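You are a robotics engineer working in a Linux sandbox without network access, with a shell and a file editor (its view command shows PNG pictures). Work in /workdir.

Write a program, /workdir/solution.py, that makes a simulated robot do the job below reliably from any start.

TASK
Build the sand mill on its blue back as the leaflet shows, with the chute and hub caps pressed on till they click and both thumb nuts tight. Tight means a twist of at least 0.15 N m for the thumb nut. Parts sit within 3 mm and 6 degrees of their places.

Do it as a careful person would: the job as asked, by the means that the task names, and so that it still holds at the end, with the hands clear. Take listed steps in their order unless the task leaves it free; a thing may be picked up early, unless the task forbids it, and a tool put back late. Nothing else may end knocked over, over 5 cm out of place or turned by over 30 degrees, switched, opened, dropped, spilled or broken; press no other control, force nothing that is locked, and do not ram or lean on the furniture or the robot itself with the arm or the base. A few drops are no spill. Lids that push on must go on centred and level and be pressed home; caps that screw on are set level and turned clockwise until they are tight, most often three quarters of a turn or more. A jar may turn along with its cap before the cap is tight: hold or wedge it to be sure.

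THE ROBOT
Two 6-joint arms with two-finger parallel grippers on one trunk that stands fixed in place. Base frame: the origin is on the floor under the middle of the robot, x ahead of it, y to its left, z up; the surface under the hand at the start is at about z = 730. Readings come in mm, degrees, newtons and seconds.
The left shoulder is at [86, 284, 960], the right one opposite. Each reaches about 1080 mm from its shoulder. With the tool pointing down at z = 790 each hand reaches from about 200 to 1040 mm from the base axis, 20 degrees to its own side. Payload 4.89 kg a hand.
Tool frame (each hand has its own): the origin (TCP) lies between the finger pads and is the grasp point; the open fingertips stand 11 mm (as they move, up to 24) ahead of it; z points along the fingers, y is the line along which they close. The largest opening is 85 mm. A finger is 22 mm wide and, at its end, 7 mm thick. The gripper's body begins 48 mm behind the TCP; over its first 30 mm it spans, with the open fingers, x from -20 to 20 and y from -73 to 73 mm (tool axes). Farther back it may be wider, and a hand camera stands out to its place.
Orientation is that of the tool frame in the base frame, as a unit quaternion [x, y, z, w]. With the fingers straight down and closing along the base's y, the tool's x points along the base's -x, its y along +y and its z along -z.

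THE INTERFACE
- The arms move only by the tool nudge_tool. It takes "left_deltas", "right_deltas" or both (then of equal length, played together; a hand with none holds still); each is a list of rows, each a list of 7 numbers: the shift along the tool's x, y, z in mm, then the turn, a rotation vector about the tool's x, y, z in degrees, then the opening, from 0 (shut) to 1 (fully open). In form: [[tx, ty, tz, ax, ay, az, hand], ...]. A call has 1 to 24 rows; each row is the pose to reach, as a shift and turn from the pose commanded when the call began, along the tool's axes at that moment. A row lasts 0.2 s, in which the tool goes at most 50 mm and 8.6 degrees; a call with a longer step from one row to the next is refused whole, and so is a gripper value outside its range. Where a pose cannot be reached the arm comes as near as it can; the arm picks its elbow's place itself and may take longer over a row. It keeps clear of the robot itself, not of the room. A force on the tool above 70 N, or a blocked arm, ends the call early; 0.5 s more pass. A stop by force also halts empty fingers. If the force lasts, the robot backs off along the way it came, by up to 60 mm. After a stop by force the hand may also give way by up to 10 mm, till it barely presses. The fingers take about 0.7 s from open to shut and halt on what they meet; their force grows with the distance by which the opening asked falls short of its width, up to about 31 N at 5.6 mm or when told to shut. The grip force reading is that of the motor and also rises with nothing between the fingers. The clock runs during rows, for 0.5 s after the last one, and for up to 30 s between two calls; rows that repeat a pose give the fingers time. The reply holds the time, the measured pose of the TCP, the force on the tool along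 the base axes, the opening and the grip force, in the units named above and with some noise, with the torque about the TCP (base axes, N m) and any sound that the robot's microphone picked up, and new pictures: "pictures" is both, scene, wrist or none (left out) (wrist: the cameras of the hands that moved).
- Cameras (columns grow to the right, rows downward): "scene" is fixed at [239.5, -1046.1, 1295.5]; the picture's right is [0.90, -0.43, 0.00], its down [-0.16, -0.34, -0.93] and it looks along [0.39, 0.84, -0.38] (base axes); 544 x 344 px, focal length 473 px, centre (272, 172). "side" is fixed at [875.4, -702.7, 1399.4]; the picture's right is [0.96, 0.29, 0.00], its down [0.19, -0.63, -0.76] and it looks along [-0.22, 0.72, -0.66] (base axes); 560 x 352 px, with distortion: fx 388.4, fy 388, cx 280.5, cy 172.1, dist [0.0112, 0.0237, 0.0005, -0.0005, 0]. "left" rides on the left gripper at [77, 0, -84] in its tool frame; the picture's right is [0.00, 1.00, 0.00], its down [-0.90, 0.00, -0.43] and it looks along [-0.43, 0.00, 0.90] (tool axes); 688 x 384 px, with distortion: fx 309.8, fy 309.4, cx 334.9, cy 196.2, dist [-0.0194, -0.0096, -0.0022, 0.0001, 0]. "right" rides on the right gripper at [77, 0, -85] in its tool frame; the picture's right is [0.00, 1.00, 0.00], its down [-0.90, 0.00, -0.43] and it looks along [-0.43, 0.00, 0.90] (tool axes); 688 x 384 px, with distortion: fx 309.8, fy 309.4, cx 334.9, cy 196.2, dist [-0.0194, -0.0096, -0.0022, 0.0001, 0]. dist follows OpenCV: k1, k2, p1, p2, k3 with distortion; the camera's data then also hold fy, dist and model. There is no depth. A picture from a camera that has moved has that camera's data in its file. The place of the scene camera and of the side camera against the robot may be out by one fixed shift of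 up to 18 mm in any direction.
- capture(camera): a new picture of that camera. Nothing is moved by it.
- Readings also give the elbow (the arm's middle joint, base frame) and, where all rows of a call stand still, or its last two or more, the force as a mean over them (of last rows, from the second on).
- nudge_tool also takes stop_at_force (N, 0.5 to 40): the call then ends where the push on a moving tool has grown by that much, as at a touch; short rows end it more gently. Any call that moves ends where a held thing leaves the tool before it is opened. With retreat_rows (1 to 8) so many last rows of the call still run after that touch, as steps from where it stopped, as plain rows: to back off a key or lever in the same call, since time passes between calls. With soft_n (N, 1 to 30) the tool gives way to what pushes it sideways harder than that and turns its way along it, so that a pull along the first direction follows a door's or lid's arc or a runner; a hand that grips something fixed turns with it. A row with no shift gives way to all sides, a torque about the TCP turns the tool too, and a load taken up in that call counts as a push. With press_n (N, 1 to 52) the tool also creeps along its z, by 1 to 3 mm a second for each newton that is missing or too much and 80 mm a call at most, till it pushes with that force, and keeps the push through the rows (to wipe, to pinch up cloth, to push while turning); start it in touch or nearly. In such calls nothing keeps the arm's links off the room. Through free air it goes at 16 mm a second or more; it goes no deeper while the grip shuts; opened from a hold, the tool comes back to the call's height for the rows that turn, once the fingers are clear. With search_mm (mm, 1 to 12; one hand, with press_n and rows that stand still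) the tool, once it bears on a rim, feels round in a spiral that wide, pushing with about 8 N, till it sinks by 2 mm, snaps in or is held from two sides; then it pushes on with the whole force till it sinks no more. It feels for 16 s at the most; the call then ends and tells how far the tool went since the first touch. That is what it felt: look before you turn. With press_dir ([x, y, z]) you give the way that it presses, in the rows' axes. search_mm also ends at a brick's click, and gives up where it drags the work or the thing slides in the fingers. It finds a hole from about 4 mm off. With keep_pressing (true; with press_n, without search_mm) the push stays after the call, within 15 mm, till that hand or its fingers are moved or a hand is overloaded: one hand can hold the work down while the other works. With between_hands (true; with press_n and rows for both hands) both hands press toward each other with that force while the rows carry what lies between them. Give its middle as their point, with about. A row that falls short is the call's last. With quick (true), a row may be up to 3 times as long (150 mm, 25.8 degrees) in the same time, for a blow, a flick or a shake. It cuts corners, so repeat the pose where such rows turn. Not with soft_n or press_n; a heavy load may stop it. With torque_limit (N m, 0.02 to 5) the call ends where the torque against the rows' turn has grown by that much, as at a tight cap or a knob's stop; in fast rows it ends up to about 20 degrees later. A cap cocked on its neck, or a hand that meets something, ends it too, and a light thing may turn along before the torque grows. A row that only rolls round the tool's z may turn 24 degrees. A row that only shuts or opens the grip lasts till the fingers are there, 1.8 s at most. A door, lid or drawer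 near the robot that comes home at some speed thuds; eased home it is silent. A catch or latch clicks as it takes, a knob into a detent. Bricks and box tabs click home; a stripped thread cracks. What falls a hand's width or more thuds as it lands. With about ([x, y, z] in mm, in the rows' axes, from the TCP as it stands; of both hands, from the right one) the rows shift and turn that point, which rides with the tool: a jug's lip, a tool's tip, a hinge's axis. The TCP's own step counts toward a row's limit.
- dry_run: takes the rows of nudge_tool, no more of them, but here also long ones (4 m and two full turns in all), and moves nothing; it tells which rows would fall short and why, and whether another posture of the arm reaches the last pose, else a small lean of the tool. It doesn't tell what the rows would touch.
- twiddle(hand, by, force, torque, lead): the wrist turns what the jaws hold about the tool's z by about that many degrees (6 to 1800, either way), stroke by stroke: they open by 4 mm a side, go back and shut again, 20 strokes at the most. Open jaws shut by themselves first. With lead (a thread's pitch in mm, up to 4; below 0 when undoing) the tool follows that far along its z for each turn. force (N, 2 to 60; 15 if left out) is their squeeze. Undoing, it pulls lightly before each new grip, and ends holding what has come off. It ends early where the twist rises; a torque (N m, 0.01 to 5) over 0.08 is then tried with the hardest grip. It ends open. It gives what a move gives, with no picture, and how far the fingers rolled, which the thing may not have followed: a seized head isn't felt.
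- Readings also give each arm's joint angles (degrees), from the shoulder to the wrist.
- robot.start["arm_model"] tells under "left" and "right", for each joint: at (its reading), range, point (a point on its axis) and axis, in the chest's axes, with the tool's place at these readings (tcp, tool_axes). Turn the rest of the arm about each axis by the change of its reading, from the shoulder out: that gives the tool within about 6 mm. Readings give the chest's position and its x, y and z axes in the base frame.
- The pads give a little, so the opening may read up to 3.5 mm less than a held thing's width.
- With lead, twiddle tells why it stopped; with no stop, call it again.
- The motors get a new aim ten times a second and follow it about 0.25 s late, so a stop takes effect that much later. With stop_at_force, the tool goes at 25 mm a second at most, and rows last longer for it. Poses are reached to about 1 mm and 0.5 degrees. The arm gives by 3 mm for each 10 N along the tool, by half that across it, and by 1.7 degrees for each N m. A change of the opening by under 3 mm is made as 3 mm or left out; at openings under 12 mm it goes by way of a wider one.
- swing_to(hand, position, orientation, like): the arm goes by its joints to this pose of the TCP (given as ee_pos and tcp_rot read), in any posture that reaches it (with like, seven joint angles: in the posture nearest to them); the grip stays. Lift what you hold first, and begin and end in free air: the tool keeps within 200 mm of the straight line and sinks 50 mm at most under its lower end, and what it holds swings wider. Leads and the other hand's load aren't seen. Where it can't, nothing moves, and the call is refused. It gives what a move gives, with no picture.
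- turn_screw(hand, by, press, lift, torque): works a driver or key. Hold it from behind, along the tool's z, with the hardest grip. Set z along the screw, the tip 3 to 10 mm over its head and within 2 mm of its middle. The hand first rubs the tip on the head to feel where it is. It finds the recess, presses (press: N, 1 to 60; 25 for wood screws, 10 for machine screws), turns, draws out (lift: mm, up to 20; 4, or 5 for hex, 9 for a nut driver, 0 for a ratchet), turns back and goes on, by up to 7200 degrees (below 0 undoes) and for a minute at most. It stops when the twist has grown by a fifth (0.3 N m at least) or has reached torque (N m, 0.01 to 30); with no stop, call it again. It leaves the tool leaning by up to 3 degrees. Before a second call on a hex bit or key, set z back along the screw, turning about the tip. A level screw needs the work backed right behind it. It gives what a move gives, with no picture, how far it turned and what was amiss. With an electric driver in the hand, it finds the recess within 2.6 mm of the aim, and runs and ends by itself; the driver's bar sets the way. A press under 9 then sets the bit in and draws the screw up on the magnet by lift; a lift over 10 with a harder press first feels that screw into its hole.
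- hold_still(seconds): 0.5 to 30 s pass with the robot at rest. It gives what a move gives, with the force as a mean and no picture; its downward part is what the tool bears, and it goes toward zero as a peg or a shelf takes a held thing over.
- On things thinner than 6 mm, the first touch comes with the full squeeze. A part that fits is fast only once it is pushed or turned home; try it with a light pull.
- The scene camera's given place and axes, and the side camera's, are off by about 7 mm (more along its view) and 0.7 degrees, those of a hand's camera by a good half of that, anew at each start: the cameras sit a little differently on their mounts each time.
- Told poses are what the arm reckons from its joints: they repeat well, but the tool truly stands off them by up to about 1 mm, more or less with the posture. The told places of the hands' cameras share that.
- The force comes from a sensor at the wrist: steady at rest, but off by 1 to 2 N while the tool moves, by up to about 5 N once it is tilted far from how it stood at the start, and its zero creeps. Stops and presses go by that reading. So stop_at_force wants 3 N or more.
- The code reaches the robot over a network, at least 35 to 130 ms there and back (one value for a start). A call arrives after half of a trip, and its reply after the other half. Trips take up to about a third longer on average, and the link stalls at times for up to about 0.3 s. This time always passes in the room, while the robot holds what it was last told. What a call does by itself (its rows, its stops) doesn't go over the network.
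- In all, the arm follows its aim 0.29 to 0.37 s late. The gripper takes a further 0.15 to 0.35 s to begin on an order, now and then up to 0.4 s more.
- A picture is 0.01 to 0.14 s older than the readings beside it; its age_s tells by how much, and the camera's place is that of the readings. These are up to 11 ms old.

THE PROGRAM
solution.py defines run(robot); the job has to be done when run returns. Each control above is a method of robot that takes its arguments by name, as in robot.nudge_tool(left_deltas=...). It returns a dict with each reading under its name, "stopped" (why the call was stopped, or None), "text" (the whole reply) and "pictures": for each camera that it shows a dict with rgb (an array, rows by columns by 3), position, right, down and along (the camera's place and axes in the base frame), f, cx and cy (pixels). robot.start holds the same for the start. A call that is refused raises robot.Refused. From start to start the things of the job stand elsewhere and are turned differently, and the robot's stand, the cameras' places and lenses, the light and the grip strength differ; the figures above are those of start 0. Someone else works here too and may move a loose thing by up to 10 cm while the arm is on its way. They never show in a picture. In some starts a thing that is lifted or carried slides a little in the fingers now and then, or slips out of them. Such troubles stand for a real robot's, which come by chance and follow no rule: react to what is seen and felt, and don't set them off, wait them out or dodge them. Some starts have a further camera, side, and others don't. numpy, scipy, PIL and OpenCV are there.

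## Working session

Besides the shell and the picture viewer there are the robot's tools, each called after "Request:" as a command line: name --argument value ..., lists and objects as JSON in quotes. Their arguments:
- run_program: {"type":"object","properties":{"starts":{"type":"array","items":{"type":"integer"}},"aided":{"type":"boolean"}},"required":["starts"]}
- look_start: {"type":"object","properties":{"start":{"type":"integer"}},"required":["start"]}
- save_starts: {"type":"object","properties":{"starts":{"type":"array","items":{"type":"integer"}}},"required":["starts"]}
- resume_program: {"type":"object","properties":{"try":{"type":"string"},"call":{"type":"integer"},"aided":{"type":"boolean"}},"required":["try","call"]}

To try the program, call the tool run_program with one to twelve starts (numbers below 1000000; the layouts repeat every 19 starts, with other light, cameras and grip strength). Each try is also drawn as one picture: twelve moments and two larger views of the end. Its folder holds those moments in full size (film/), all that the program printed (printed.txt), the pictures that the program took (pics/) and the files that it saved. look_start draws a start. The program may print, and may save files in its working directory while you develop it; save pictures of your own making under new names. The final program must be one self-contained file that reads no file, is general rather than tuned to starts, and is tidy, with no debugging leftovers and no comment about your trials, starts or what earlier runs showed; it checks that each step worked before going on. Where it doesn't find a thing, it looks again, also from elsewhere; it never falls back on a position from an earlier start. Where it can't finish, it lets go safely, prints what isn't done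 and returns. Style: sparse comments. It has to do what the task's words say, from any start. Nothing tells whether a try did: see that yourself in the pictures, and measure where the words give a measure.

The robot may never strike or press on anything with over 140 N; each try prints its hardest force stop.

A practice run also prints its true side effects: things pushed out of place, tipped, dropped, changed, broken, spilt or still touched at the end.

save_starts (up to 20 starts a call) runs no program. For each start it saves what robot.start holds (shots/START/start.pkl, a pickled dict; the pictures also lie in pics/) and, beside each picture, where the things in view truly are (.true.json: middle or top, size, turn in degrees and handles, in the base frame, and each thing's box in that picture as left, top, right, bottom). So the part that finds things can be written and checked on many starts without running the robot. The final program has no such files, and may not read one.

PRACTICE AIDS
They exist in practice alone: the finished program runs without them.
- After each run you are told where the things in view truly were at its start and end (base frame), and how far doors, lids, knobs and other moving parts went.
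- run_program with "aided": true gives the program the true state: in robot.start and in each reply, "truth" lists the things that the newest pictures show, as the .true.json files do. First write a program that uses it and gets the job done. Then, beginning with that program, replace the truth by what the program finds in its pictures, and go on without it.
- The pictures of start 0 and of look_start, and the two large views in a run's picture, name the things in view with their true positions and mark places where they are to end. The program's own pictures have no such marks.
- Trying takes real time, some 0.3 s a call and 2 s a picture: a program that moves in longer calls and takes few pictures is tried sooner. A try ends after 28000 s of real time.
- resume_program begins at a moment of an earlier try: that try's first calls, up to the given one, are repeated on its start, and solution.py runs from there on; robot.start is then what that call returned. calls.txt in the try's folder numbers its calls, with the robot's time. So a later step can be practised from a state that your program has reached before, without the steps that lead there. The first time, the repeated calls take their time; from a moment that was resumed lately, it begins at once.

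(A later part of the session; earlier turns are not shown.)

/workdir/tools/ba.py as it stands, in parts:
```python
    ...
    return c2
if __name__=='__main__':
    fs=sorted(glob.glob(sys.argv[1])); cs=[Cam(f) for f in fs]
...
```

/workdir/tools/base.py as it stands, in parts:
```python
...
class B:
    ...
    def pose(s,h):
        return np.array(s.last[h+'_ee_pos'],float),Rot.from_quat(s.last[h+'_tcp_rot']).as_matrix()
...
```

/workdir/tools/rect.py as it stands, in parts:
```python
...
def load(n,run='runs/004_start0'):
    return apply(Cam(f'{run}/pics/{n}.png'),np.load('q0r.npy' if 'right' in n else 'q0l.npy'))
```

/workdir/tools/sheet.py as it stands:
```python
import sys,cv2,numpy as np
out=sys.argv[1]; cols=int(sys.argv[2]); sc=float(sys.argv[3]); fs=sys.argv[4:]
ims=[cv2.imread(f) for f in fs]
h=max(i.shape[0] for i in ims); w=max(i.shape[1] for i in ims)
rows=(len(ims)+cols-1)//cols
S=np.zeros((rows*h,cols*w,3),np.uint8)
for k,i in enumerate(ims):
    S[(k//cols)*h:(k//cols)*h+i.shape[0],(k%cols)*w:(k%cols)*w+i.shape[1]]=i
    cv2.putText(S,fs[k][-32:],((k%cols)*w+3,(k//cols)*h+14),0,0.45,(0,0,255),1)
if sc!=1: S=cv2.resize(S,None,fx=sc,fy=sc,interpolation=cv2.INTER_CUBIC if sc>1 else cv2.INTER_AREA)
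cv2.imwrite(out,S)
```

```bash
cd /workdir; ls runs/005_start0; cut -c1-200 runs/005_start0/printed.txt | head -60; python3 - <<'E'
import pickle,numpy as np
from scipy.spatial.transform import Rotation as Rot
L=pickle.load(open('runs/005_start0/log.pkl','rb'))
print(len(L))
for i,(n,k,r) in enumerate(L):
    for h,p in r['pictures'].items():
        if h in('left','right') and h+'_ee_pos' in r:
            R=Rot.from_quat(r[h+'_tcp_rot']).as_matrix()
            print(i,h,np.round(R.T@(p['position']-np.array(r[h+'_ee_pos'])),2),np.round(R.T@p['along'],4),np.round(R.T@p['right'],4),r[h+'_joint angles'],r['stopped'])
E
```

```text
calls.txt
film
film.png
log.pkl
pics
printed.txt
solution.py
stopped stopped in row 6 (left hand): the arm was blocked; the commanded pose is now the measured one
0.8 68.4 0.0
0.6 51.2 0.1
0.4 34.4 0.0
0.2 17.2 0.2
0.07 6.4 0.0
0 0.0 24.8
1 85.2 0.1
time: 44.0
left_ee_pos: [561.5, 504.5, 1015.1]
left_tcp_rot: [0.003, 1.0, -0.004, 0.004]
left_contact_force: [0.0, 0.2, -0.5]
left_mean force: [-0.03, 0.16, -0.25]
left_torque: [-0.03, -0.01, 0.0]
left_gripper_width: 85.2
left_grip_force: 0.1
left_joint angles: [-25.2, 2.5, 0.0, 106.5, 109.2, 89.4, -25.5]
left_elbow: [80.0, 421.1, 1385.0]
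right_ee_pos: [760.3, 82.4, 860.0]
right_tcp_rot: [-0.003, 1.0, -0.002, 0.0]
right_contact_force: [0.7, -1.1, -0.9]
right_mean force: [0.6, -1.13, -0.53]
right_torque: [0.15, 0.09, 0.0]
right_gripper_width: 85.2
right_grip_force: 0.1
right_joint angles: [26.8, 59.7, 0.0, 41.0, 100.5, 90.2, 26.5]
right_elbow: [383.9, -249.0, 1174.9]
right joints allow a turn about the tool's z of: [140.0, -200.0]
chest position: [-0.0, -0.0, 960.1]
chest axes: [[1.0, 0.0, 0.0], [0.0, 1.0, 0.0], [0.0, 0.0, 1.0]]
stops so far: 1
0.3 [760.3, 82.4, 860.0] [-0.003, 1.0, -0.002, 0.0]
0.3 [759.4, 82.8, 859.8] [-0.003, 1.0, -0.002, 0.0]
0.3 [759.5, 82.8, 859.7] [-0.003, 1.0, -0.002, 0.0]
-0.3 [759.5, 82.8, 859.7] [-0.003, 1.0, -0.002, 0.0]
-0.3 [759.5, 82.8, 859.7] [-0.003, 1.0, -0.002, 0.0]
-0.3 [760.4, 82.4, 859.7] [-0.003, 1.0, -0.002, 0.0]
1 [759.5, 82.9, 860.2] [-0.003, 1.0, -0.002, 0.0]
-1 [760.4, 82.4, 860.1] [-0.003, 1.0, -0.002, 0.0]
5 [755.0, 82.7, 860.0] [-0.003, 1.0, -0.002, 0.0]
-5 [760.5, 82.4, 859.8] [-0.003, 1.0, -0.002, 0.0]
0.3 [760.4, 82.5, 859.9] [-0.003, 1.0, -0.002, 0.0]
0.3 [760.4, 82.5, 859.9] [-0.003, 1.0, -0.002, 0.0]
0.3 [759.9, 83.8, 860.2] [-0.003, 1.0, -0.002, 0.0]
-0.3 [759.9, 83.7, 860.2] [-0.003, 1.0, -0.002, 0.0]
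-0.3 [760.6, 82.6, 859.9] [-0.003, 1.0, -0.002, 0.0]
-0.3 [760.6, 82.7, 860.0] [-0.003, 1.0, -0.002, 0.0]
1 [760.0, 83.9, 859.9] [-0.003, 1.0, -0.002, 0.0]
-1 [760.4, 82.5, 860.1] [-0.003, 1.0, -0.002, 0.0]
5 [760.3, 87.6, 860.3] [-0.003, 1.0, -0.002, 0.0]
-5 [760.5, 82.3, 859.9] [-0.003, 1.0, -0.002, 0.0]
10 [760.7, 82.6, 850.5] [-0.003, 1.0, -0.002, 0.0]
10 [760.3, 82.7, 839.4] [-0.003, 1.0, -0.002, 0.0]
10 [760.6, 82.6, 830.2] [-0.003, 1.0, -0.002, 0.0]
10 [760.7, 82.6, 819.9] [-0.003, 1.0, -0.002, 0.0]
-10 [760.4, 82.1, 829.7] [-0.003, 1.0, -0.002, 0.0]
-10 [760.1, 82.4, 840.7] [-0.003, 1.0, -0.002, 0.0]
-10 [760.3, 82.5, 850.1] [-0.003, 1.0, -0.002, 0.0]
-10 [760.0, 82.1, 859.6] [-0.003, 1.0, -0.002, 0.0]
taken
355
0 right [ 76.9    0.55 -85.9 ] [-4.301e-01  8.000e-04  9.028e-01] [2.e-03 1.e+00 2.e-04] [-1.2, 26.7, 0.0, 81.7, 108.4, 90.0, -1.2] None
0 left [ 75.8   -0.25 -85.  ] [-0.4303  0.0011  0.9027] [ 1.5e-03  1.0e+00 -5.0e-04] [-10.7, 13.4, 0.0, 90.4, 103.8, 90.0, -10.7] None
3 right [ 76.66   0.27 -86.04] [-4.298e-01 -2.000e-04  9.029e-01] [0.0018 1.     0.0011] [27.6, 53.7, 0.0, 48.6, 102.0, 89.5, 27.7] None
4 right [ 76.82   0.23 -85.64] [-4.309e-01  4.000e-04  9.023e-01] [1.6e-03 1.0e+00 3.0e-04] [26.8, 62.1, 0.0, 43.3, 105.0, 90.2, 26.8] None
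5 right [ 76.52   0.19 -85.62] [-4.304e-01 -8.000e-04  9.027e-01] [2.0e-04 1.0e+00 1.2e-03] [26.7, 61.0, 0.0, 44.2, 104.8, 90.3, -33.5] None
6 right [ 77.     0.28 -85.94] [-4.297e-01  8.000e-04  9.030e-01] [0.0019 1.     0.    ] [26.9, 61.3, 0.0, 43.7, 105.0, 89.4, 86.9] None
7 right [ 76.96  -0.24 -85.74] [-4.295e-01  2.000e-04  9.032e-01] [2.1e-03 1.0e+00 8.0e-04] [26.8, 61.4, 0.0, 43.5, 105.3, 89.5, 126.7] None
8 right [ 7.718e+01 -2.000e-02 -8.598e+01] [-4.310e-01 -5.000e-04  9.023e-01] [1.e-04 1.e+00 6.e-04] [26.7, 61.2, 0.0, 44.0, 105.8, 89.9, 175.3] None
9 right [ 7.619e+01  5.000e-02 -8.557e+01] [-0.4304  0.0019  0.9026] [ 0.0017  1.     -0.0014] [32.0, 49.8, 0.0, 76.6, 147.6, 102.6, 29.6] None
10 right [ 76.67  -0.15 -85.78] [-4.296e-01  9.000e-04  9.030e-01] [ 1.2e-03  1.0e+00 -5.0e-04] [29.8, 78.9, 0.0, 5.6, 74.8, 97.4, -17.5] None
12 right [ 77.22   0.45 -86.04] [-4.310e-01  4.000e-04  9.023e-01] [1.2e-03 1.0e+00 1.0e-04] [26.7, 59.7, 0.0, 40.8, 100.3, 89.9, 26.8] None
13 right [ 76.76   0.4  -86.11] [-4.291e-01  8.000e-04  9.032e-01] [ 1.e-03  1.e+00 -4.e-04] [26.8, 59.5, 0.0, 41.3, 100.9, 90.3, 26.9] None
14 right [ 76.69   0.16 -85.76] [-0.4308  0.      0.9024] [-5.e-04  1.e+00 -3.e-04] [26.8, 59.3, 0.0, 41.8, 101.5, 90.0, 26.4] None
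15 right [ 76.72   0.15 -85.74] [-4.308e-01  5.000e-04  9.024e-01] [ 6.e-04  1.e+00 -2.e-04] [26.7, 59.7, 0.0, 40.8, 100.3, 89.9, 26.9] None
16 right [ 76.76   0.1  -85.71] [-4.289e-01  5.000e-04  9.033e-01] [ 4.e-04  1.e+00 -3.e-04] [26.8, 59.5, 0.0, 41.3, 100.9, 90.3, 27.0] None
17 right [ 76.87  -0.14 -85.75] [-0.4311  0.0018  0.9023] [ 3.e-04  1.e+00 -2.e-03] [26.6, 59.4, 0.0, 41.7, 101.1, 89.6, 26.8] None
18 right [ 76.6    0.22 -85.8 ] [-4.300e-01 -1.000e-04  9.029e-01] [-2.e-04  1.e+00 -0.e+00] [26.8, 59.7, 0.0, 41.0, 100.5, 90.2, 26.5] None
53 left [ 75.81  -0.2  -85.15] [-4.294e-01  1.000e-04  9.031e-01] [1.e-03 1.e+00 3.e-04] [16.4, 40.5, 0.0, 73.0, 113.1, 89.9, 16.7] None
54 left [ 75.85  -0.55 -84.95] [-0.4302  0.002   0.9027] [ 2.5e-03  1.0e+00 -9.0e-04] [15.7, 49.2, 0.0, 68.7, 117.3, 89.9, 15.5] None
55 left [ 76.42  -0.81 -85.2 ] [-4.299e-01 -4.000e-04  9.029e-01] [4.e-04 1.e+00 7.e-04] [15.9, 48.2, 0.0, 69.0, 117.1, 89.5, 75.9] None
56 left [ 76.05   0.59 -85.2 ] [-4.297e-01 -5.000e-04  9.030e-01] [-2.e-04  1.e+00  4.e-04] [15.6, 48.0, 0.0, 69.4, 117.0, 90.2, -44.2] None
57 left [ 76.7    0.61 -84.93] [-0.43    0.0015  0.9029] [ 0.0013  1.     -0.001 ] [15.7, 48.0, 0.0, 69.5, 117.6, 90.5, -84.5] None
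58 left [ 77.62  -0.1  -85.06] [-4.293e-01  3.000e-04  9.032e-01] [2.5e-03 1.0e+00 7.0e-04] [16.0, 48.2, 0.0, 69.4, 118.2, 90.4, -175.3] None
59 left [ 77.58  -0.14 -85.06] [-4.294e-01  5.000e-04  9.031e-01] [2.2e-03 1.0e+00 4.0e-04] [16.0, 48.1, 0.0, 69.5, 118.2, 90.3, -175.3] None
60 left [ 77.76  -0.28 -85.36] [-4.294e-01  4.000e-04  9.030e-01] [2.2e-03 1.0e+00 5.0e-04] [16.1, 48.2, 0.0, 69.5, 118.2, 90.3, -175.2] None
350 left [ 77.08  -1.12 -84.67] [-0.4317  0.0019  0.902 ] [ 0.0012  1.     -0.0016] [36.9, 61.6, 0.0, 42.8, 85.2, 124.5, -175.5] None
351 left [ 77.19  -0.92 -84.69] [-4.322e-01  4.000e-04  9.018e-01] [1.2e-03 1.0e+00 1.0e-04] [36.9, 61.6, 0.0, 42.8, 85.2, 124.5, -175.5] None
352 left [ 77.24  -0.73 -84.97] [-0.4307  0.001   0.9025] [ 9.e-04  1.e+00 -7.e-04] [37.0, 61.8, 0.0, 42.5, 84.8, 124.9, -175.1] None
354 left [ 77.48  -0.78 -85.04] [-0.4304  0.0015  0.9027] [ 0.0011  1.     -0.0011] [37.0, 61.9, 0.0, 42.2, 84.5, 124.8, -175.1] None
```

```bash
cd /workdir
python3 - <<'E'
import pickle,numpy as np,cv2
L=pickle.load(open('runs/005_start0/log.pkl','rb'))
ims=[(255*(L[i][2]['pictures']['right']['rgb'][150:,:,::-1]/255.)**0.6).astype(np.uint8) for i in (18,12,13,14,15,17)]
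cv2.imwrite('v/a.png',cv2.resize(np.vstack([np.hstack(ims[i:i+2]) for i in (0,2,4)]),None,fx=1.3,fy=1.3,interpolation=cv2.INTER_CUBIC))
E
```

```text
(no output)
```

View /workdir/v/a.png

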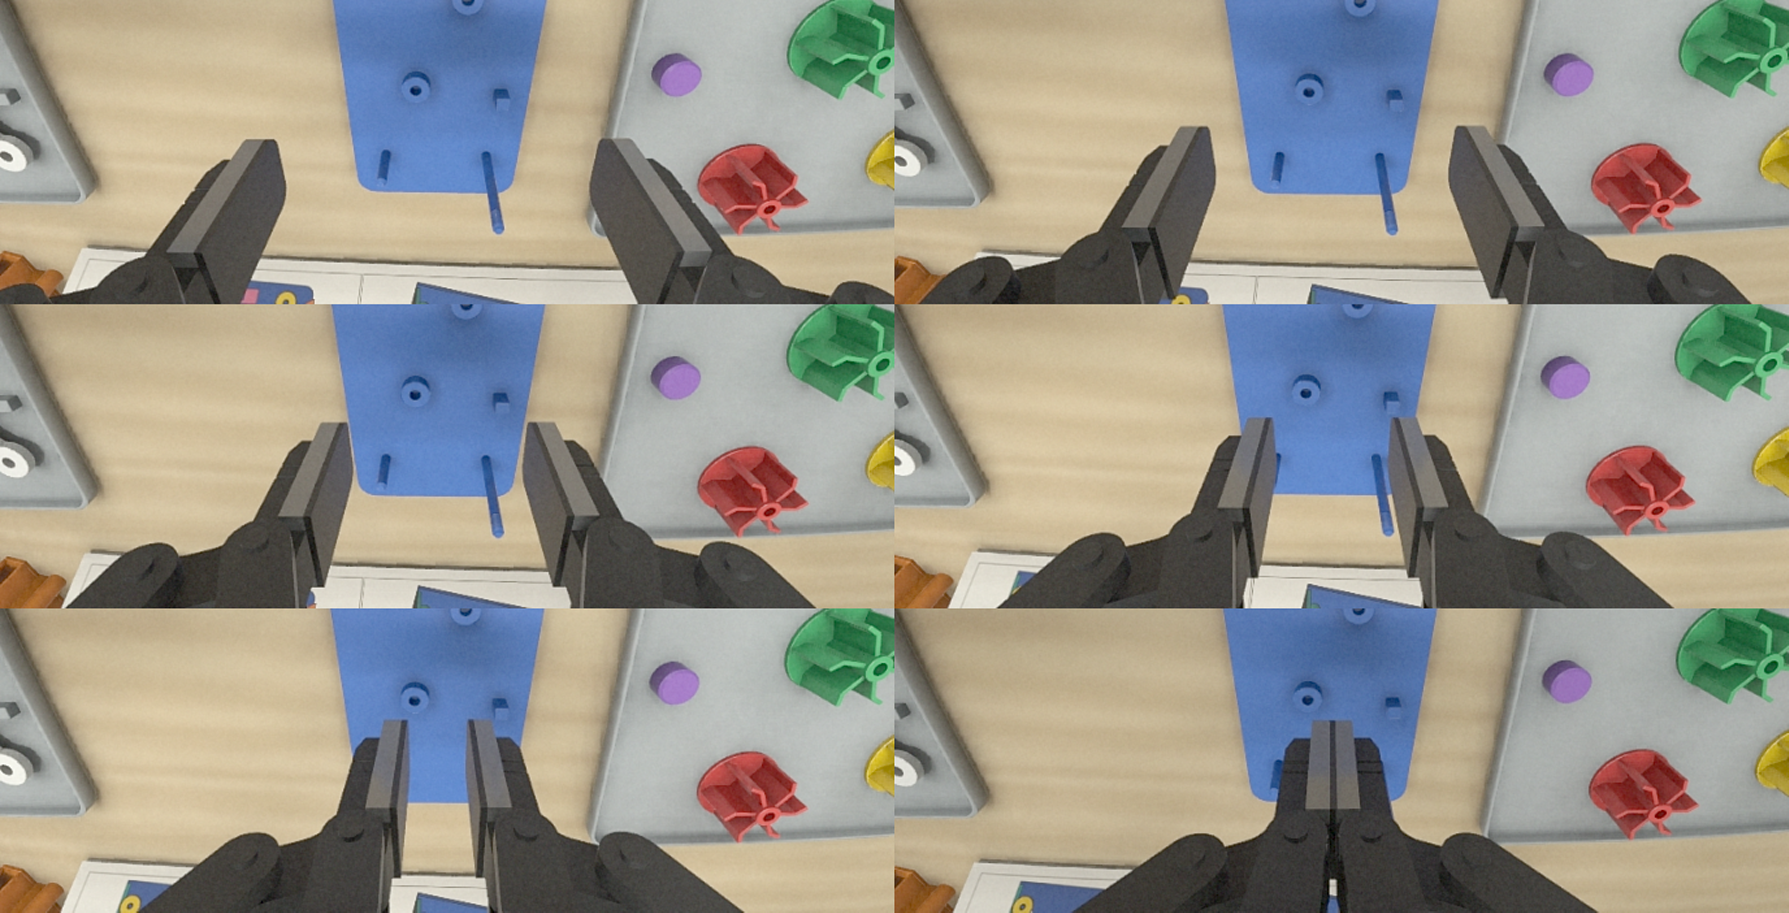

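```bash
cd /workdir; mkdir -p src; cat > src/10_geom.py <<'E'
"""Builds the sand mill on its blue back, in the order of the leaflet."""
import itertools

import cv2
import numpy as np
from scipy.spatial import cKDTree
from scipy.spatial.transform import Rotation

HANDS = ('left', 'right')
UP = np.array([0., 0., 1.])


# Geometry: poses are 4 x 4 matrices, lengths are mm, angles are degrees.

def frame(p=(0, 0, 0), R=np.eye(3)):
    T = np.eye(4)
    T[:3, :3], T[:3, 3] = R, p
    return T


def turn(x=0., y=0., z=0.):
    return frame(R=Rotation.from_rotvec([x, y, z], degrees=True).as_matrix())


def shift(x=0., y=0., z=0.):
    return frame((x, y, z))


def flat(x, y, z, yaw=0.):
    return shift(x, y, z) @ turn(z=yaw)


def twist(v):
    return shift(*v[:3]) @ turn(*v[3:])


def untwist(T):
    return np.r_[T[:3, 3], Rotation.from_matrix(T[:3, :3]).as_rotvec(degrees=True)]


def inv(T):
    return frame(-T[:3, :3].T @ T[:3, 3], T[:3, :3].T)


def carry(T, points):
    return np.asarray(points, float) @ T[:3, :3].T + T[:3, 3]


def yaw_of(T):
    return np.degrees(np.arctan2(T[1, 0] - T[0, 1], T[0, 0] + T[1, 1]))


def tilt_of(T):
    return np.degrees(np.arccos(np.clip(T[2, 2], -1, 1)))


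def wrap(angle, period=360.):
    return (angle + period / 2) % period - period / 2


def norm(v):
    return np.linalg.norm(v, axis=-1)


def unit(v):
    return v / np.maximum(norm(v), 1e-9)[..., None]


def ring(n, start=0., end=360.):
    a = np.radians(start + (end - start) * (np.arange(n) + .5) / n)
    return np.c_[np.cos(a), np.sin(a)]


def at_height(xy, z):
    return np.c_[xy, np.broadcast_to(z, len(xy))]


class Prism:
    """A convex upright solid. `edges` names those that show: top, bottom, sides."""

    def __init__(self, outline, z0, z1, edges='tbs', radius=None, bore=None):
        self.outline = np.array(outline, float)
        self.z0, self.z1, self.edges, self.radius, self.bore = z0, z1, edges, radius, bore
        self.middle = self.outline.mean(0)
        along = unit(np.roll(self.outline, -1, 0) - self.outline)
        normals = np.c_[along[:, 1], -along[:, 0]]
        if normals[0] @ (self.outline[0] - self.middle) < 0:
            normals = -normals
        self.normals = np.vstack([at_height(normals, 0), UP, -UP])
        self.limits = np.r_[(normals * self.outline).sum(1), z1, -z0]
        self.corners = np.vstack([at_height(self.outline, z0), at_height(self.outline, z1)])
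        self.centre = self.corners.mean(0)
        self.size = norm(self.corners - self.centre).max()

    def gap(self, points):
        return (points @ self.normals.T - self.limits).max(1)

    def blocks(self, points, eye, margin):
        """Whether the solid, grown by margin, lies between each point and the eye."""
        room = self.limits + margin - points @ self.normals.T
        rate = (eye - points) @ self.normals.T
        t = room / np.where(abs(rate) < 1e-9, 1e-9, rate)
        leave = np.where(rate > -1e-9, t, 1).min(1)
        return np.where(rate > -1e-9, 0, t).max(1) < np.minimum(leave, 1)

    def rim(self, spacing):
        """Points round the outline, with tangents and outward normals."""
        if self.radius:
            out = ring(max(12, int(2 * np.pi * self.radius / spacing)))
            return self.middle + self.radius * out, np.c_[-out[:, 1], out[:, 0]], out
        rows = []
        for a, b, out in zip(self.outline, np.roll(self.outline, -1, 0), self.normals):
            n = max(1, int(norm(b - a) / spacing - .37))
            rows += [[*(a + (b - a) * (i + 1) / (n + 1)), *unit(b - a), *out[:2]] for i in range(n)]
        return np.hsplit(np.array(rows), 3)


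def cylinder(x, y, r, z0, z1, edges='tbs', bore=None):
    return Prism(np.array([x, y]) + r * ring(20), z0, z1, edges, r, bore)


def box(x0, x1, y0, y1, z0, z1, edges='tbs'):
    return Prism([(x0, y0), (x1, y0), (x1, y1), (x0, y1)], z0, z1, edges)


def beam(a, b, width, z0, z1, edges='tbs', trim=0.):
    a, b = np.array(a, float), np.array(b, float)
    along = unit(b - a)
    side = np.array([-along[1], along[0]]) * width / 2
    a, b = a + trim * along, b - trim * along
    return Prism([a - side, b - side, b + side, a + side], z0, z1, edges)


class Shape:
    """A thing made of prisms, with points sampled along its edges."""

    def __init__(self, solids, spacing=1.5):
        self.solids = solids
        fixed, rounded = [], [np.zeros((0, 4))]
        for s in solids:
            xy, along, out = s.rim(spacing)
            for key, z, inward in (('t', s.z1, -.3), ('b', s.z0, .3)):
                if key in s.edges:
                    fixed.append(np.c_[at_height(xy, z), at_height(along, 0),
                                       at_height(xy + .4 * out, z + inward)])
            if s.bore:
                out = ring(16)
                points = at_height(s.middle + s.bore * out, s.z1)
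                fixed.append(np.c_[points, -out[:, 1], out[:, 0], np.zeros(16), points + UP])
            n = int((s.z1 - s.z0) / spacing - .37)
            if 's' not in s.edges or n < 2:
                continue
            zs = np.linspace(s.z0, s.z1, n + 2)[1:-1]
            if s.radius:
                rounded.append(np.c_[np.tile(s.middle, (n, 1)), zs, np.full(n, s.radius)])
                continue
            sides = s.normals[:-2]
            for corner, a, b in zip(s.outline, sides, np.roll(sides, 1, 0)):
                if a @ b < .85:
                    points = at_height(np.tile(corner, (n, 1)), zs)
                    fixed.append(np.c_[points, np.tile(UP, (n, 1)), points + .4 * (a + b)])
        fixed = np.vstack(fixed or [np.zeros((0, 9))])
        self.points, self.tangents = fixed[:, :3], fixed[:, 3:6]
        self.rounded = np.vstack(rounded)
        self.bare = np.r_[self.gap(fixed[:, 6:]) > 0, np.ones(2 * len(self.rounded), bool)]
        self.corners = np.vstack([s.corners for s in solids])
        self.low, self.high = self.corners.min(0), self.corners.max(0)
        self.centre = (self.low + self.high) / 2
        self.size = norm(self.corners - self.centre).max()

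    def gap(self, points):
        return np.min([s.gap(points) for s in self.solids], 0)

    def edges(self, eye):
        """Edge points and their directions, with the cylinders' outlines as seen from the eye."""
        axis, r = self.rounded[:, :3], self.rounded[:, 3:]
        to_eye = eye[:2] - axis[:, :2]
        ahead = unit(to_eye)
        k = np.minimum(r / norm(to_eye)[:, None], 1)
        side = np.c_[-ahead[:, 1], ahead[:, 0]] * np.sqrt(1 - k * k)
        outlines = [axis + at_height(r * (k * ahead + sign * side), 0) for sign in (1, -1)]
        return (np.vstack([self.points, *outlines]),
                np.vstack([self.tangents, np.tile(UP, (2 * len(axis), 1))]))

    def hides(self, points, eye, margin):
        hidden = np.zeros(len(points), bool)
        rays = unit(points - eye)
        if not (norm(np.cross(rays, self.centre - eye)) < self.size + abs(margin)).any():
            return hidden
        for s in self.solids:
            near = np.flatnonzero(~hidden & (norm(np.cross(rays, s.centre - eye)) < s.size + abs(margin)))
            if len(near):
                hidden[near] = s.blocks(points[near], eye, margin)
        return hidden


class Body:
    """A shape at a pose, in the base frame or, if a hand is named, in that hand's tool frame."""

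    def __init__(self, shape, pose, hand=None):
        self.shape, self.pose, self.hand = shape, pose, hand

    @property
    def centre(self):
        return carry(self.pose, self.shape.centre)

E
cat > src/30_fit.py <<'E'

# Seeing: shapes are fitted to the edges in the hands' pictures.

class Picture:
    def __init__(self, shot, hand=None, tool=None, opening=None):
        self.rgb, self.hand, self.tool, self.opening = shot['rgb'], hand, tool, opening
        axes = Rotation.from_matrix(np.array([shot['right'], shot['down'], shot['along']]).T)
        self.told = frame(shot['position'], axes.as_matrix())
        self.f = np.array([shot['f'], shot.get('fy', shot['f'])])
        self.middle = np.array([shot['cx'], shot['cy']])
        self.dist = np.array(shot.get('dist', np.zeros(5)), float)
        self.size = np.array(self.rgb.shape[1::-1])
        self.mount = np.eye(4)
        self.own = []
        smooth = cv2.GaussianBlur(self.rgb.astype(np.float32), (0, 0), .6)
        self.slopes = [cv2.Scharr(smooth, -1, *d, scale=1 / 32) for d in ((1, 0), (0, 1))]
        self.grain = max(.7, float(np.median(norm(self.slopes[0][::3, ::3]))))

    @property
    def camera(self):
        return self.tool @ self.mount if self.hand else self.told

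    def sees(self, body):
        """The body's pose in the camera's frame."""
        return inv(self.mount if body.hand else self.camera) @ body.pose

    def project(self, points):
        x, y = (points[..., i] / np.maximum(points[..., 2], 1) for i in (0, 1))
        k1, k2, p1, p2, k3 = self.dist
        r2 = np.minimum(x * x + y * y, 2.5)
        k = 1 + r2 * (k1 + r2 * (k2 + r2 * k3))
        bent = [x * k + 2 * p1 * x * y + p2 * (r2 + 2 * x * x), y * k + p1 * (r2 + 2 * y * y) + 2 * p2 * x * y]
        return np.stack(bent, -1) * self.f + self.middle

    def pixels(self, points):
        return self.project(carry(inv(self.camera), points))

    def inside(self, uv, border=4):
        return ((uv > border) & (uv < self.size - 1 - border)).all(-1)

    def on_level(self, uv, z):
        K = np.array([[self.f[0], 0, self.middle[0]], [0, self.f[1], self.middle[1]], [0, 0, 1]])
        xy = cv2.undistortPoints(np.array(uv, float).reshape(-1, 1, 2), K, self.dist).reshape(-1, 2)
        rays, eye = at_height(xy, 1) @ self.camera[:3, :3].T, self.camera[:3, 3]
        return eye + rays * ((z - eye[2]) / np.minimum(rays[:, 2], -1e-3))[:, None]

    def sample(self, image, uv):
        grid = uv.reshape(-1, uv.shape[-2], 2).astype(np.float32)
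        out = cv2.remap(image, grid, None, cv2.INTER_LINEAR, borderMode=cv2.BORDER_REPLICATE)
        return out.reshape(uv.shape[:-1] + image.shape[2:])


class Trace:
    """The visible edge points of one body in one picture, and the picture's edges near them."""

    def __init__(self, picture, body, others, reach):
        self.picture, self.body = picture, body
        T = picture.sees(body)
        eye = inv(T)[:3, 3]
        points, tangents = body.shape.edges(eye)
        seen = carry(T, points)
        keep = body.shape.bare & (seen[:, 2] > 20) & picture.inside(picture.project(seen))
        keep[keep] = ~body.shape.hides(points[keep], eye, -.12)
        self.unhidden = keep.sum()
        for other in others:
            if other is not body and other.hand in (None, picture.hand) and keep.any():
                back = inv(picture.sees(other))
                margin = 1. if other.hand and not body.hand else -.12
                keep[keep] = ~other.shape.hides(carry(back, seen[keep]), back[:3, 3], margin)
        uv = picture.project(seen)
        along = picture.project(carry(T, points + tangents)) - uv
        keep &= norm(along) > .15 * picture.f[0] / np.maximum(seen[:, 2], 1)
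        self.index = np.flatnonzero(keep)
        self.points, self.uv, along = points[keep], uv[keep], along[keep]
        self.weight = np.minimum(norm(along) / 2, 1)
        along = unit(along)
        self.normal = np.c_[-along[:, 1], along[:, 0]]
        self.found, self.strength = np.zeros((0, 3)), np.zeros((0, 3))
        if len(self.uv):
            self.mark_crowded()
            self.search(along, reach)

    def mark_crowded(self):
        """Edges that run close beside another are found less exactly."""
        i, j = cKDTree(self.uv).query_pairs(3.2, output_type='ndarray').T
        apart = abs(((self.uv[i] - self.uv[j]) * self.normal[i]).sum(1))
        close = (apart > .7) & (abs((self.normal[i] * self.normal[j]).sum(1)) > .9)
        self.weight[np.r_[i[close], j[close]]] *= .25

    def search(self, along, reach):
        steps = np.arange(-reach - 1, reach + 1.1, .5)
        grid = (self.uv[:, None, None] + steps[:, None] * self.normal[:, None, None]
                + np.array([-1.2, 0, 1.2])[:, None, None] * along[:, None, None])
        grid = grid.reshape(len(self.uv), -1, 2)
        slope = sum(self.picture.sample(image, grid) * n[:, None, None]
                    for image, n in zip(self.picture.slopes, self.normal.T))
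        g = norm(slope.reshape(len(self.uv), 3, len(steps), 3).mean(1)) / self.picture.grain
        before, here, after = g[:, :-4], g[:, 2:-2], g[:, 4:]
        peaks = np.where((here >= g[:, 1:-3]) & (here > g[:, 3:-1]) & (here > 2), here, 0)
        curve = np.minimum(before - 2 * here + after, -1e-6)
        place = steps[2:-2] + np.clip((before - after) / (2 * curve), -.5, .5)
        best = np.argsort(-peaks, 1)[:, :3]
        self.found = np.take_along_axis(place, best, 1)
        self.strength = np.take_along_axis(peaks, best, 1)

    def misses(self, scale):
        """For each point: pixels from the likeliest edge, that edge's strength, and the point."""
        seen = carry(self.picture.sees(self.body), self.points)
        moved = ((self.picture.project(seen) - self.uv) * self.normal).sum(1)
        off = moved[:, None] - self.found
        best = np.argmax(self.strength ** .7 / (1 + (off / scale) ** 2), 1)[:, None]
        return np.take_along_axis(off, best, 1)[:, 0], np.take_along_axis(self.strength, best, 1)[:, 0], seen

    def equations(self, scale):
        """Misses, weights, and how the misses change as the body or the camera moves."""
        miss, strength, seen = self.misses(2 * scale)
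        weight = self.weight * strength ** 2 / (strength ** 2 + 36) / (1 + (miss / scale) ** 2) ** 2
        n = self.normal * self.picture.f / seen[:, 2:]
        pull = np.c_[n, -(n * seen[:, :2]).sum(1) / seen[:, 2]]
        own = pull @ self.picture.sees(self.body)[:3, :3]
        by_body = np.c_[own, np.radians(np.cross(self.points, own))]
        return miss, weight, by_body, -np.c_[pull, np.radians(np.cross(seen, pull))]

    def hits(self):
        miss, strength, _ = self.misses(1.)
        return (abs(miss) < 1) & (strength > 2.5)

E
cat > tools/models_dev.py <<'E'
def arc(cx,cy,r,a0,a1,n=6):
    a=np.radians(np.linspace(a0,a1,n)); return list(np.c_[cx+r*np.cos(a),cy+r*np.sin(a)])
PAR=dict(
back=dict(t=4,w0=60,w1=50,l0=120,l1=120,rc=12,px=31,py0=-108,py1=88,pr=3,ph=31,qh=61,bx0=11.5,by0=39,bx1=-15,by1=-14,bx2=11.5,by2=-66,br=8,bh=10,bb=3.3,gx=-38,gy=43,gw=4,gh=14),
chute=dict(w=7.9,h=34,ax=5.8,ay=-6.4,bx=13.1,by=-23.7,t=2.8),
wheel=dict(r=26,d=2,hr=6.7,hb=3.4,h=30,ph=30,k=19,tx=24.5,ty=4.5,t=2),
hopper=dict(px=31,r=6.8,b=3.75,h=41,y0=-16.5,y1=34,w0=8.5,w1=36,t=2,hh=41),
foot=dict(px=31,r=6.8,b=3.75,h=41,y0=-14,y1=-10,w=56,t=3),
bar=dict(px=31,py0=-108,py1=88,bx0=11.5,by0=39,bx1=-15,by1=-14,bx2=11.5,by2=-66,t=5,r=11.7,er=11.7,eh=10,eb=3.9,cr=6.5,ch=12,cb=4,lw=14,rw=10,rh=10,trim=17),
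nut=dict(r=12,h=15,b=3.2,kr=12.6),
cap=dict(r=11,h=11.5),
axle=dict(r=3,h=51,sr=8,sh=11),
)
class D(dict):
    __getattr__=dict.__getitem__
def make(name,p):
    p=D(p)
    if name=='back':
        sl=(p.w0-p.w1)/(p.l0+p.l1); cx=p.w1+sl*p.rc-p.rc
        o=[(-p.w0,-p.l0),(p.w0,-p.l0)]+arc(cx,p.l1-p.rc,p.rc,2,90)+arc(-cx,p.l1-p.rc,p.rc,90,178)
        S=[Prism(o,0,p.t)]+[cylinder(x,y,p.br,p.t,p.bh,bore=p.bb) for x,y in((p.bx0,p.by0),(p.bx1,p.by1),(p.bx2,p.by2))]
        S+=[cylinder(s*p.px,y,p.pr,p.t,h,'bs') for s,h in((1,p.ph),(-1,p.qh)) for y in(p.py0,p.py1)]
        S+=[box(p.gx-p.gw,p.gx+p.gw,p.gy-p.gw,p.gy+p.gw,p.t,p.gh)]
    if name=='chute': S=[box(-p.w,p.w,-p.w,p.w,0,p.h),beam((p.ax,p.ay),(p.bx,p.by),p.t,0,p.h)]
    if name=='wheel':
        S=[cylinder(0,0,p.r,0,p.d),cylinder(0,0,p.hr,p.d,p.h,'t',p.hb)]
        for a in range(0,360,60):
            q=carry(turn(z=a),[(6,0,0),(p.k+.3,0,0),(p.k-.3,-.2,0),(p.tx,p.ty,0)])[:,:2]
            S+=[beam(q[0],q[1],p.t,p.d,p.ph,'tb'),beam(q[2],q[3],p.t,p.d,p.ph)]
    if name=='hopper': S=[Prism([(-p.w0,p.y0),(p.w0,p.y0),(p.w1,p.y1),(-p.w1,p.y1)],0,p.hh),box(-26,26,-p.t,p.t,0,p.h,'tb')]+[cylinder(s*p.px,0,p.r,0,p.h,bore=p.b) for s in(1,-1)]
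    if name=='foot': S=[box(-p.w,p.w,p.y0,p.y1,0,p.h)]+[cylinder(s*p.px,0,p.r,0,p.h,bore=p.b) for s in(1,-1)]+[box(s*p.px-p.t,s*p.px+p.t,-11,-5,0,p.h,'tb') for s in(1,-1)]
    if name=='bar':
        N=[(-p.px,p.py1),(p.bx0,p.by0),(p.bx1,p.by1),(p.bx2,p.by2),(-p.px,p.py0)]
        S=[cylinder(*n,p.er,0,p.eh,bore=p.eb) for n in N[::4]]
        for n in N[1:4]: S+=[cylinder(*n,p.r,0,p.t),cylinder(*n,p.cr,p.t,p.ch,bore=p.cb)]
        for a,b in zip(N,N[1:]): S+=[beam(a,b,p.lw,0,p.t,'tb'),beam(a,b,p.rw,p.t,p.rh,trim=p.trim)]
    if name=='nut': S=[cylinder(0,0,p.r,0,p.h,'t',p.b),cylinder(0,0,p.kr,0,p.h-2,'bs')]
    if name=='cap': S=[cylinder(0,0,p.r,0,p.h)]
    if name=='axle': S=[cylinder(0,0,p.r,0,p.h,'s'),cylinder(0,0,p.sr,0,p.sh)]
    if name=='fingers':
        S=[]
        for s in(1,-1):
            w=p.o/2; y=lambda a,b: sorted((s*(w+a),s*(w+b)))
            S+=[box(-p.w,p.w,*y(p.i,p.t),p.tip-p.l,p.tip,'ts'),box(-14,14,*y(7,16),p.tip-60,p.tip-9,''),box(-14,14,*y(0,16),p.tip-60,p.tip-p.l,''),box(-21,21,*y(8,70),p.tip-80,p.tip-36,'')]
    return Shape(S,1.53)
def tipz(w): return 24.3-56.9+np.sqrt(57.15**2-(w/2-5.4)**2)
def fingers(w,**k): return make('fingers',dict(dict(o=w,w=11,i=0,t=7.5,l=37.5,tip=tipz(w)),**k))
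E
cat > tools/dimfit.py <<'E'
import sys,json,glob,pickle,os
for f in('src/10_geom.py','src/30_fit.py','tools/models_dev.py'): exec(open(f).read())
a=np.radians(25.48)
NOM=frame((76.8,0,-85.5),np.array([[0,1,0],[-np.cos(a),0,-np.sin(a)],[-np.sin(a),0,np.cos(a)]]).T)
def loadpic(f,hand):
    j=json.load(open(f.replace('.png','.json'))); j['rgb']=cv2.imread(f)[...,::-1].copy()
    p=Picture(j,hand,None,85.2); p.tool=p.told@inv(NOM); p.name=f[-13:-4]; return p
def draw(p,traces,s=2):
    im=cv2.resize(p.rgb[...,::-1],None,fx=s,fy=s,interpolation=cv2.INTER_CUBIC)
    for t in traces:
        if not len(t.uv): continue
        uv=p.project(carry(p.sees(t.body),t.points))
        for u,h in zip((uv+.5)*s-.5,t.hits()): cv2.circle(im,tuple(np.round(u*16).astype(int)),12,(0,255,0) if h else (0,0,255),-1,cv2.LINE_AA,4)
    return im
def joint(pics,items,mounts,free,sched,viewsig=(.3,.03),verbose=True):
    # items: (kind, Body, sigma6, picture filter)
    cols={}; n=0; sig=[]
    def add(k,s):
        nonlocal n; cols[k]=np.arange(n,n+len(s)); n+=len(s); sig.extend(s)
    for i,it in enumerate(items): add(i,it[2])
    for h in mounts: add(h,[10,10,20,2,2,2])
    for i,p in enumerate(pics): add(('v',i),[viewsig[0]]*3+[viewsig[1]]*3)
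    for k,v in free: add((k,v),[2.])
    sig=np.maximum(np.array(sig,float),1e-5); x=np.zeros(n)
    for reach,scale in sched:
        sh={k:make(k,PAR[k]) for k in PAR}
        ds={(k,v):make(k,dict(PAR[k],**{v:PAR[k][v]+1e-4})) for k,v in free}
        for it in items: it[1].shape=sh[it[0]]
        TR=[]
        for vi,p in enumerate(pics):
            p.mount=mounts[p.hand]
            here=[(i,it) for i,it in enumerate(items) if it[3](p)]
            occ=[it[1] for i,it in here]+[Body(fingers(p.opening),np.eye(4),p.hand)]
            for i,it in here:
                t=Trace(p,it[1],occ,reach)
                if len(t.uv)>5: TR.append((vi,i,t))
        H=np.diag(1/sig**2); g=x/sig**2; ms=[]
        for vi,i,t in TR:
            m,w,Jb,Jc=t.equations(scale); k=items[i][0]; eye=inv(t.picture.sees(t.body))[:3,3]
            J=[Jb,Jc,Jc]; c=[cols[i],cols[t.picture.hand],cols[('v',vi)]]
            for kk,v in free:
                if kk==k:
                    e=ds[kk,v].edges(eye)[0]
                    d=(e[t.index]-t.points)/1e-4 if len(e)==len(t.body.shape.bare) else 0*t.points
                    J.append((d*Jb[:,:3]).sum(1)[:,None]); c.append(cols[kk,v])
            J=np.hstack(J); c=np.concatenate(c)
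            H[np.ix_(c,c)]+=J.T@(J*w[:,None]); g[c]+=J.T@(w*m); ms.append(m[(w>.2)])
        dx=-np.linalg.solve(H,g)*(1.3 if scale>1 else 1.1); x+=dx
        for i,it in enumerate(items): it[1].pose=it[1].pose@twist(dx[cols[i]])
        for h in mounts: mounts[h]=mounts[h]@twist(dx[cols[h]])
        for i,p in enumerate(pics): p.mount=mounts[p.hand]; p.tool=p.tool@p.mount@twist(dx[cols['v',i]])@inv(p.mount)
        for k,v in free: PAR[k][v]+=float(dx[cols[k,v]][0])
    sd=np.sqrt(np.diag(np.linalg.inv(H)))
    if verbose:
        print('rms',np.concatenate(ms).std(),'hit',np.mean(np.concatenate([t.hits() for _,_,t in TR])))
        for h in mounts: print(h,untwist(inv(NOM)@mounts[h]).round(2),sd[cols[h]].round(2))
        print('view rms',np.array([x[cols['v',i]] for i in range(len(pics))]).std(0).round(3))
        for k in PAR:
            s=' '.join(f'{v}={PAR[k][v]:.2f}' +(f'(+-{sd[cols[k,v]][0]:.2f})' if sd[cols[k,v]][0]>.1 else '') for kk,v in free if kk==k)
            if s: print(k,s)
    return TR
if __name__=='__main__':
    pics=[loadpic(f,'right') for f in sorted(glob.glob('runs/004_start0/pics/*right.png'))[7:]+sorted(glob.glob('runs/005_start0/pics/*right.png'))[1:10]]
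    for p in pics[-9:]: p.name='900'+p.name
    pics+=[loadpic(f,'left') for f in sorted(glob.glob('runs/004_start0/pics/*left.png'))[1:]]
    k=len(pics)
    pics+=[loadpic(f,'left') for f in sorted(glob.glob('runs/005_start0/pics/*left.png'))[1:7]]
    for p in pics[k:]: p.name='900'+p.name
    mounts={}
    for h in HANDS:
        q=np.load(f'q0{h[0]}.npy'); mounts[h]=NOM@frame(q[8:11],Rotation.from_rotvec(-q[11:14]).as_matrix())
    F=[3,3,.01,.001,.001,3]; R=[3,3,.01,.001,.001,0]; A=lambda p:True
    B=lambda x,y,z,a,ox=0,oy=0: Body(None,flat(x,y,z,a)@shift(ox,oy))
    items=[('back',B(760,83,730,-91),F,A),('bar',B(748,-209,742,-88,10,10),[3,3,2,3,3,3],A),('chute',B(702,-367,734,-88,-3.5,8.3),F,A),
     ('hopper',B(980,-258,730,-105,0,-8.7),F,A),('foot',B(764,-327,734,-88,0,3.6),F,lambda p:p.name<'026' or p.name>'9'),('foot',B(852,-314,734,-84,0,3.6),F,lambda p:'027'<p.name<'9'),
     ('nut',B(657,-358,734,0),R,A),('nut',B(699,-279,734,0),R,A)]
    items+=[('wheel',B(x,y,734,a),F,A) for x,y,a in((770,302,-159),(866,279,28),(850,390,-73))]
    items+=[('cap',B(x,y,734,0),R,A) for x,y in((689,257),(770,368),(789,214))]+[('axle',B(677,y,734,0),R,A) for y in(289,339,389)]
    joint(pics,items,mounts,[],[(5,2.5)]*3+[(3,1.5)]*2)
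    free=[(k,v) for k in PAR for v in PAR[k] if (k,v) not in[('back','ph'),('back','qh'),('back','l0'),('axle','h'),('bar','px'),('bar','py0'),('chute','ay'),('bar','py1x')]]
    TR=joint(pics,items,mounts,free,[(4,1.5)]*4+[(3,1)]*4+[(2,.7)]*3)
    for it in items: print(it[0],untwist(it[1].pose).round(2))
    pickle.dump((PAR,mounts,[(it[0],it[1].pose) for it in items]),open('dim.pkl','wb'))
    for vi,p in enumerate(pics): cv2.imwrite(f'v/fit_{p.name}.png',draw(p,[t for v,i,t in TR if v==vi]))
E
time python3 tools/dimfit.py
```

```text
rms 0.51349281303314 hit 0.7605393791212862
left [-1.9  -0.61 -9.83  0.19 -0.37  0.1 ] [0.12 0.11 0.1  0.02 0.02 0.02]
right [-0.37 -0.79 10.24  0.08 -0.08  0.14] [0.07 0.07 0.06 0.01 0.01 0.01]
view rms [0.38  0.422 0.331 0.029 0.032 0.046]
rms 0.21713355176300694 hit 0.9028785013327774
left [-1.5  -0.69 -9.48  0.15 -0.48  0.1 ] [0.12 0.11 0.12 0.02 0.02 0.02]
right [-0.41 -0.68 10.63  0.11 -0.07  0.18] [0.07 0.07 0.08 0.01 0.01 0.01]
view rms [0.087 0.154 0.157 0.009 0.009 0.021]
back t=4.24 w0=59.88 w1=49.83 l1=119.72(+-0.10) rc=11.98(+-0.18) px=31.00 py0=-106.26 py1=87.86 pr=2.83 bx0=12.01 by0=37.92 bx1=-14.02 by1=-14.12 bx2=12.04 by2=-66.14 br=7.63 bh=12.33 bb=3.03 gx=-36.03 gy=43.88 gw=3.59 gh=15.94(+-0.12)
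chute w=7.81 h=33.65 ax=5.25(+-0.11) bx=13.04(+-0.16) by=-23.77(+-0.11) t=2.73
wheel r=25.93 d=2.53 hr=6.89 hb=3.29 h=29.68 ph=27.57 k=18.83 tx=24.27 ty=4.81 t=2.29
hopper px=31.02 r=6.90 b=3.48 h=40.62 y0=-16.06 y1=33.96 w0=7.98 w1=35.90 t=2.01 hh=40.68
foot px=31.07 r=6.87 b=3.50 h=40.44 y0=-13.94 y1=-9.23 w=55.76 t=2.99
bar py1=86.56(+-0.11) bx0=12.02 by0=36.38 bx1=-14.02 by1=-15.79 bx2=12.02 by2=-67.92 t=5.33 r=12.01 er=11.85 eh=5.59 eb=3.92 cr=6.33 ch=11.61 cb=3.97 lw=14.96 rw=11.84 rh=10.50 trim=17.21
nut r=12.13 h=14.92 b=3.20 kr=12.23
cap r=10.94 h=10.34
axle r=2.85 sr=8.83 sh=11.34
back [759.96  83.24 730.03  -0.     0.   -90.89]
bar [ 759.63 -218.08  742.16   -1.18   -1.3   -87.57]
chute [ 709.76 -363.58  733.99    0.     -0.    -87.74]
hopper [ 971.82 -255.3   730.      0.     -0.   -104.95]
foot [ 767.48 -327.21  734.     -0.      0.    -87.64]
foot [ 855.43 -313.38  734.      0.     -0.    -84.  ]
nut [ 656.45 -357.85  734.01   -0.      0.      0.  ]
nut [ 699.24 -278.86  734.      0.      0.     -0.  ]
wheel [ 770.42  302.36  734.01    0.      0.   -158.95]
wheel [866.58 278.52 734.    -0.    -0.    27.46]
wheel [850.33 389.57 734.     0.    -0.   -72.79]
cap [689.53 257.13 733.99   0.    -0.     0.  ]
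cap [770.23 368.39 734.     0.    -0.     0.  ]
cap [789.61 214.33 733.98   0.    -0.    -0.  ]
axle [677.42 289.18 734.    -0.    -0.     0.  ]
axle [677.31 339.14 734.     0.     0.     0.  ]
axle [677.24 389.11 734.     0.     0.    -0.  ]
real	0m48.123s
user	0m51.540s
sys	0m0.739s
```

```bash
cd /workdir; ls v/fit_* | tr '\n' ' '; python3 tools/sheet.py v/a.png 2 0.7 v/fit_015_right.png v/fit_031_right.png v/fit_059_left.png v/fit_055_left.png
cat > tools/fingfit.py <<'E'
import sys; sys.path.insert(0,'tools')
from dimfit import *
P,mounts,poses=pickle.load(open('dim.pkl','rb'))
L=pickle.load(open('runs/005_start0/log.pkl','rb'))
out=[]
for h,i in [('right',j) for j in (18,3,12,13,14,15,16,17)]+[('left',j) for j in (53,55,350,351)]:
    r=L[i][2]; p=Picture(r['pictures'][h],h,None,r[h+'_gripper_width']); p.tool=p.told@inv(NOM); p.mount=mounts[h]
    q=dict(w=11,i=0,t=7.5,tip=tipz(p.opening)); b=Body(None,np.eye(4),h)
    for it in range(10):
        b.shape=fingers(p.opening,**q); t=Trace(p,b,[],5 if it<5 else 2); m,w,Jb,Jc=t.equations(2 if it<5 else .7); eye=inv(p.sees(b))[:3,3]
        J=[((fingers(p.opening,**dict(q,**{v:q[v]+1e-4})).edges(eye)[0][t.index]-t.points)/1e-4*Jb[:,:3]).sum(1) for v in q]
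        J=np.c_[np.array(J).T,Jb[:,:2]]; d=-np.linalg.solve(J.T@(J*w[:,None])+np.eye(6)*np.array([30,.5,.5,.5,.5,.5]),J.T@(w*m))
        for v,x in zip(q,d): q[v]+=x
        q['w']=11
        b.pose=b.pose@shift(*d[4:6])
    print(h,p.opening,{k:round(float(v),2) for k,v in q.items()},round(tipz(p.opening),2),b.pose[:2,3].round(2),t.hits().mean().round(2))
    out.append(draw(p,[t],3)[600:,500:1550])
cv2.imwrite('v/b.png',cv2.resize(np.vstack([np.hstack([out[0],out[4]]),np.hstack([out[8],out[7]])]),None,fx=.7,fy=.7))
E
python3 tools/fingfit.py
```

```text
v/fit_012_right.png v/fit_014_right.png v/fit_015_right.png v/fit_016_right.png v/fit_018_right.png v/fit_019_right.png v/fit_021_right.png v/fit_024_right.png v/fit_025_right.png v/fit_027_right.png v/fit_028_right.png v/fit_030_right.png v/fit_031_right.png v/fit_032_right.png v/fit_034_right.png v/fit_035_right.png v/fit_037_right.png v/fit_038_right.png v/fit_040_right.png v/fit_041_right.png v/fit_044_right.png v/fit_045_right.png v/fit_047_right.png v/fit_048_right.png v/fit_049_right.png v/fit_900003_right.png v/fit_900005_right.png v/fit_900006_right.png v/fit_900007_right.png v/fit_900009_right.png v/fit_900010_right.png v/fit_900011_right.png v/fit_900013_right.png v/fit_900015_right.png [ WARN:0@0.059] global loadsave.cpp:275 findDecoder imread_('v/fit_059_left.png'): can't open/read file: check file path/integrity
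[ WARN:0@0.059] global loadsave.cpp:275 findDecoder imread_('v/fit_055_left.png'): can't open/read file: check file path/integrity
Traceback (most recent call last):
  File "/workdir/tools/sheet.py", line 4, in <module>
    h=max(i.shape[0] for i in ims); w=max(i.shape[1] for i in ims)
  File "/workdir/tools/sheet.py", line 4, in <genexpr>
    h=max(i.shape[0] for i in ims); w=max(i.shape[1] for i in ims)
          ^^^^^^^
AttributeError: 'NoneType' object has no attribute 'shape'
Traceback (most recent call last):
  File "/workdir/tools/fingfit.py", line 10, in <module>
    b.shape=fingers(p.opening,**q); t=Trace(p,b,[],5 if it<5 else 2); m,w,Jb,Jc=t.equations(2 if it<5 else .7); eye=inv(p.sees(b))[:3,3]
            ~~~~~~~^^^^^^^^^^^^^^^
TypeError: fingers() got multiple values for argument 'w'
```

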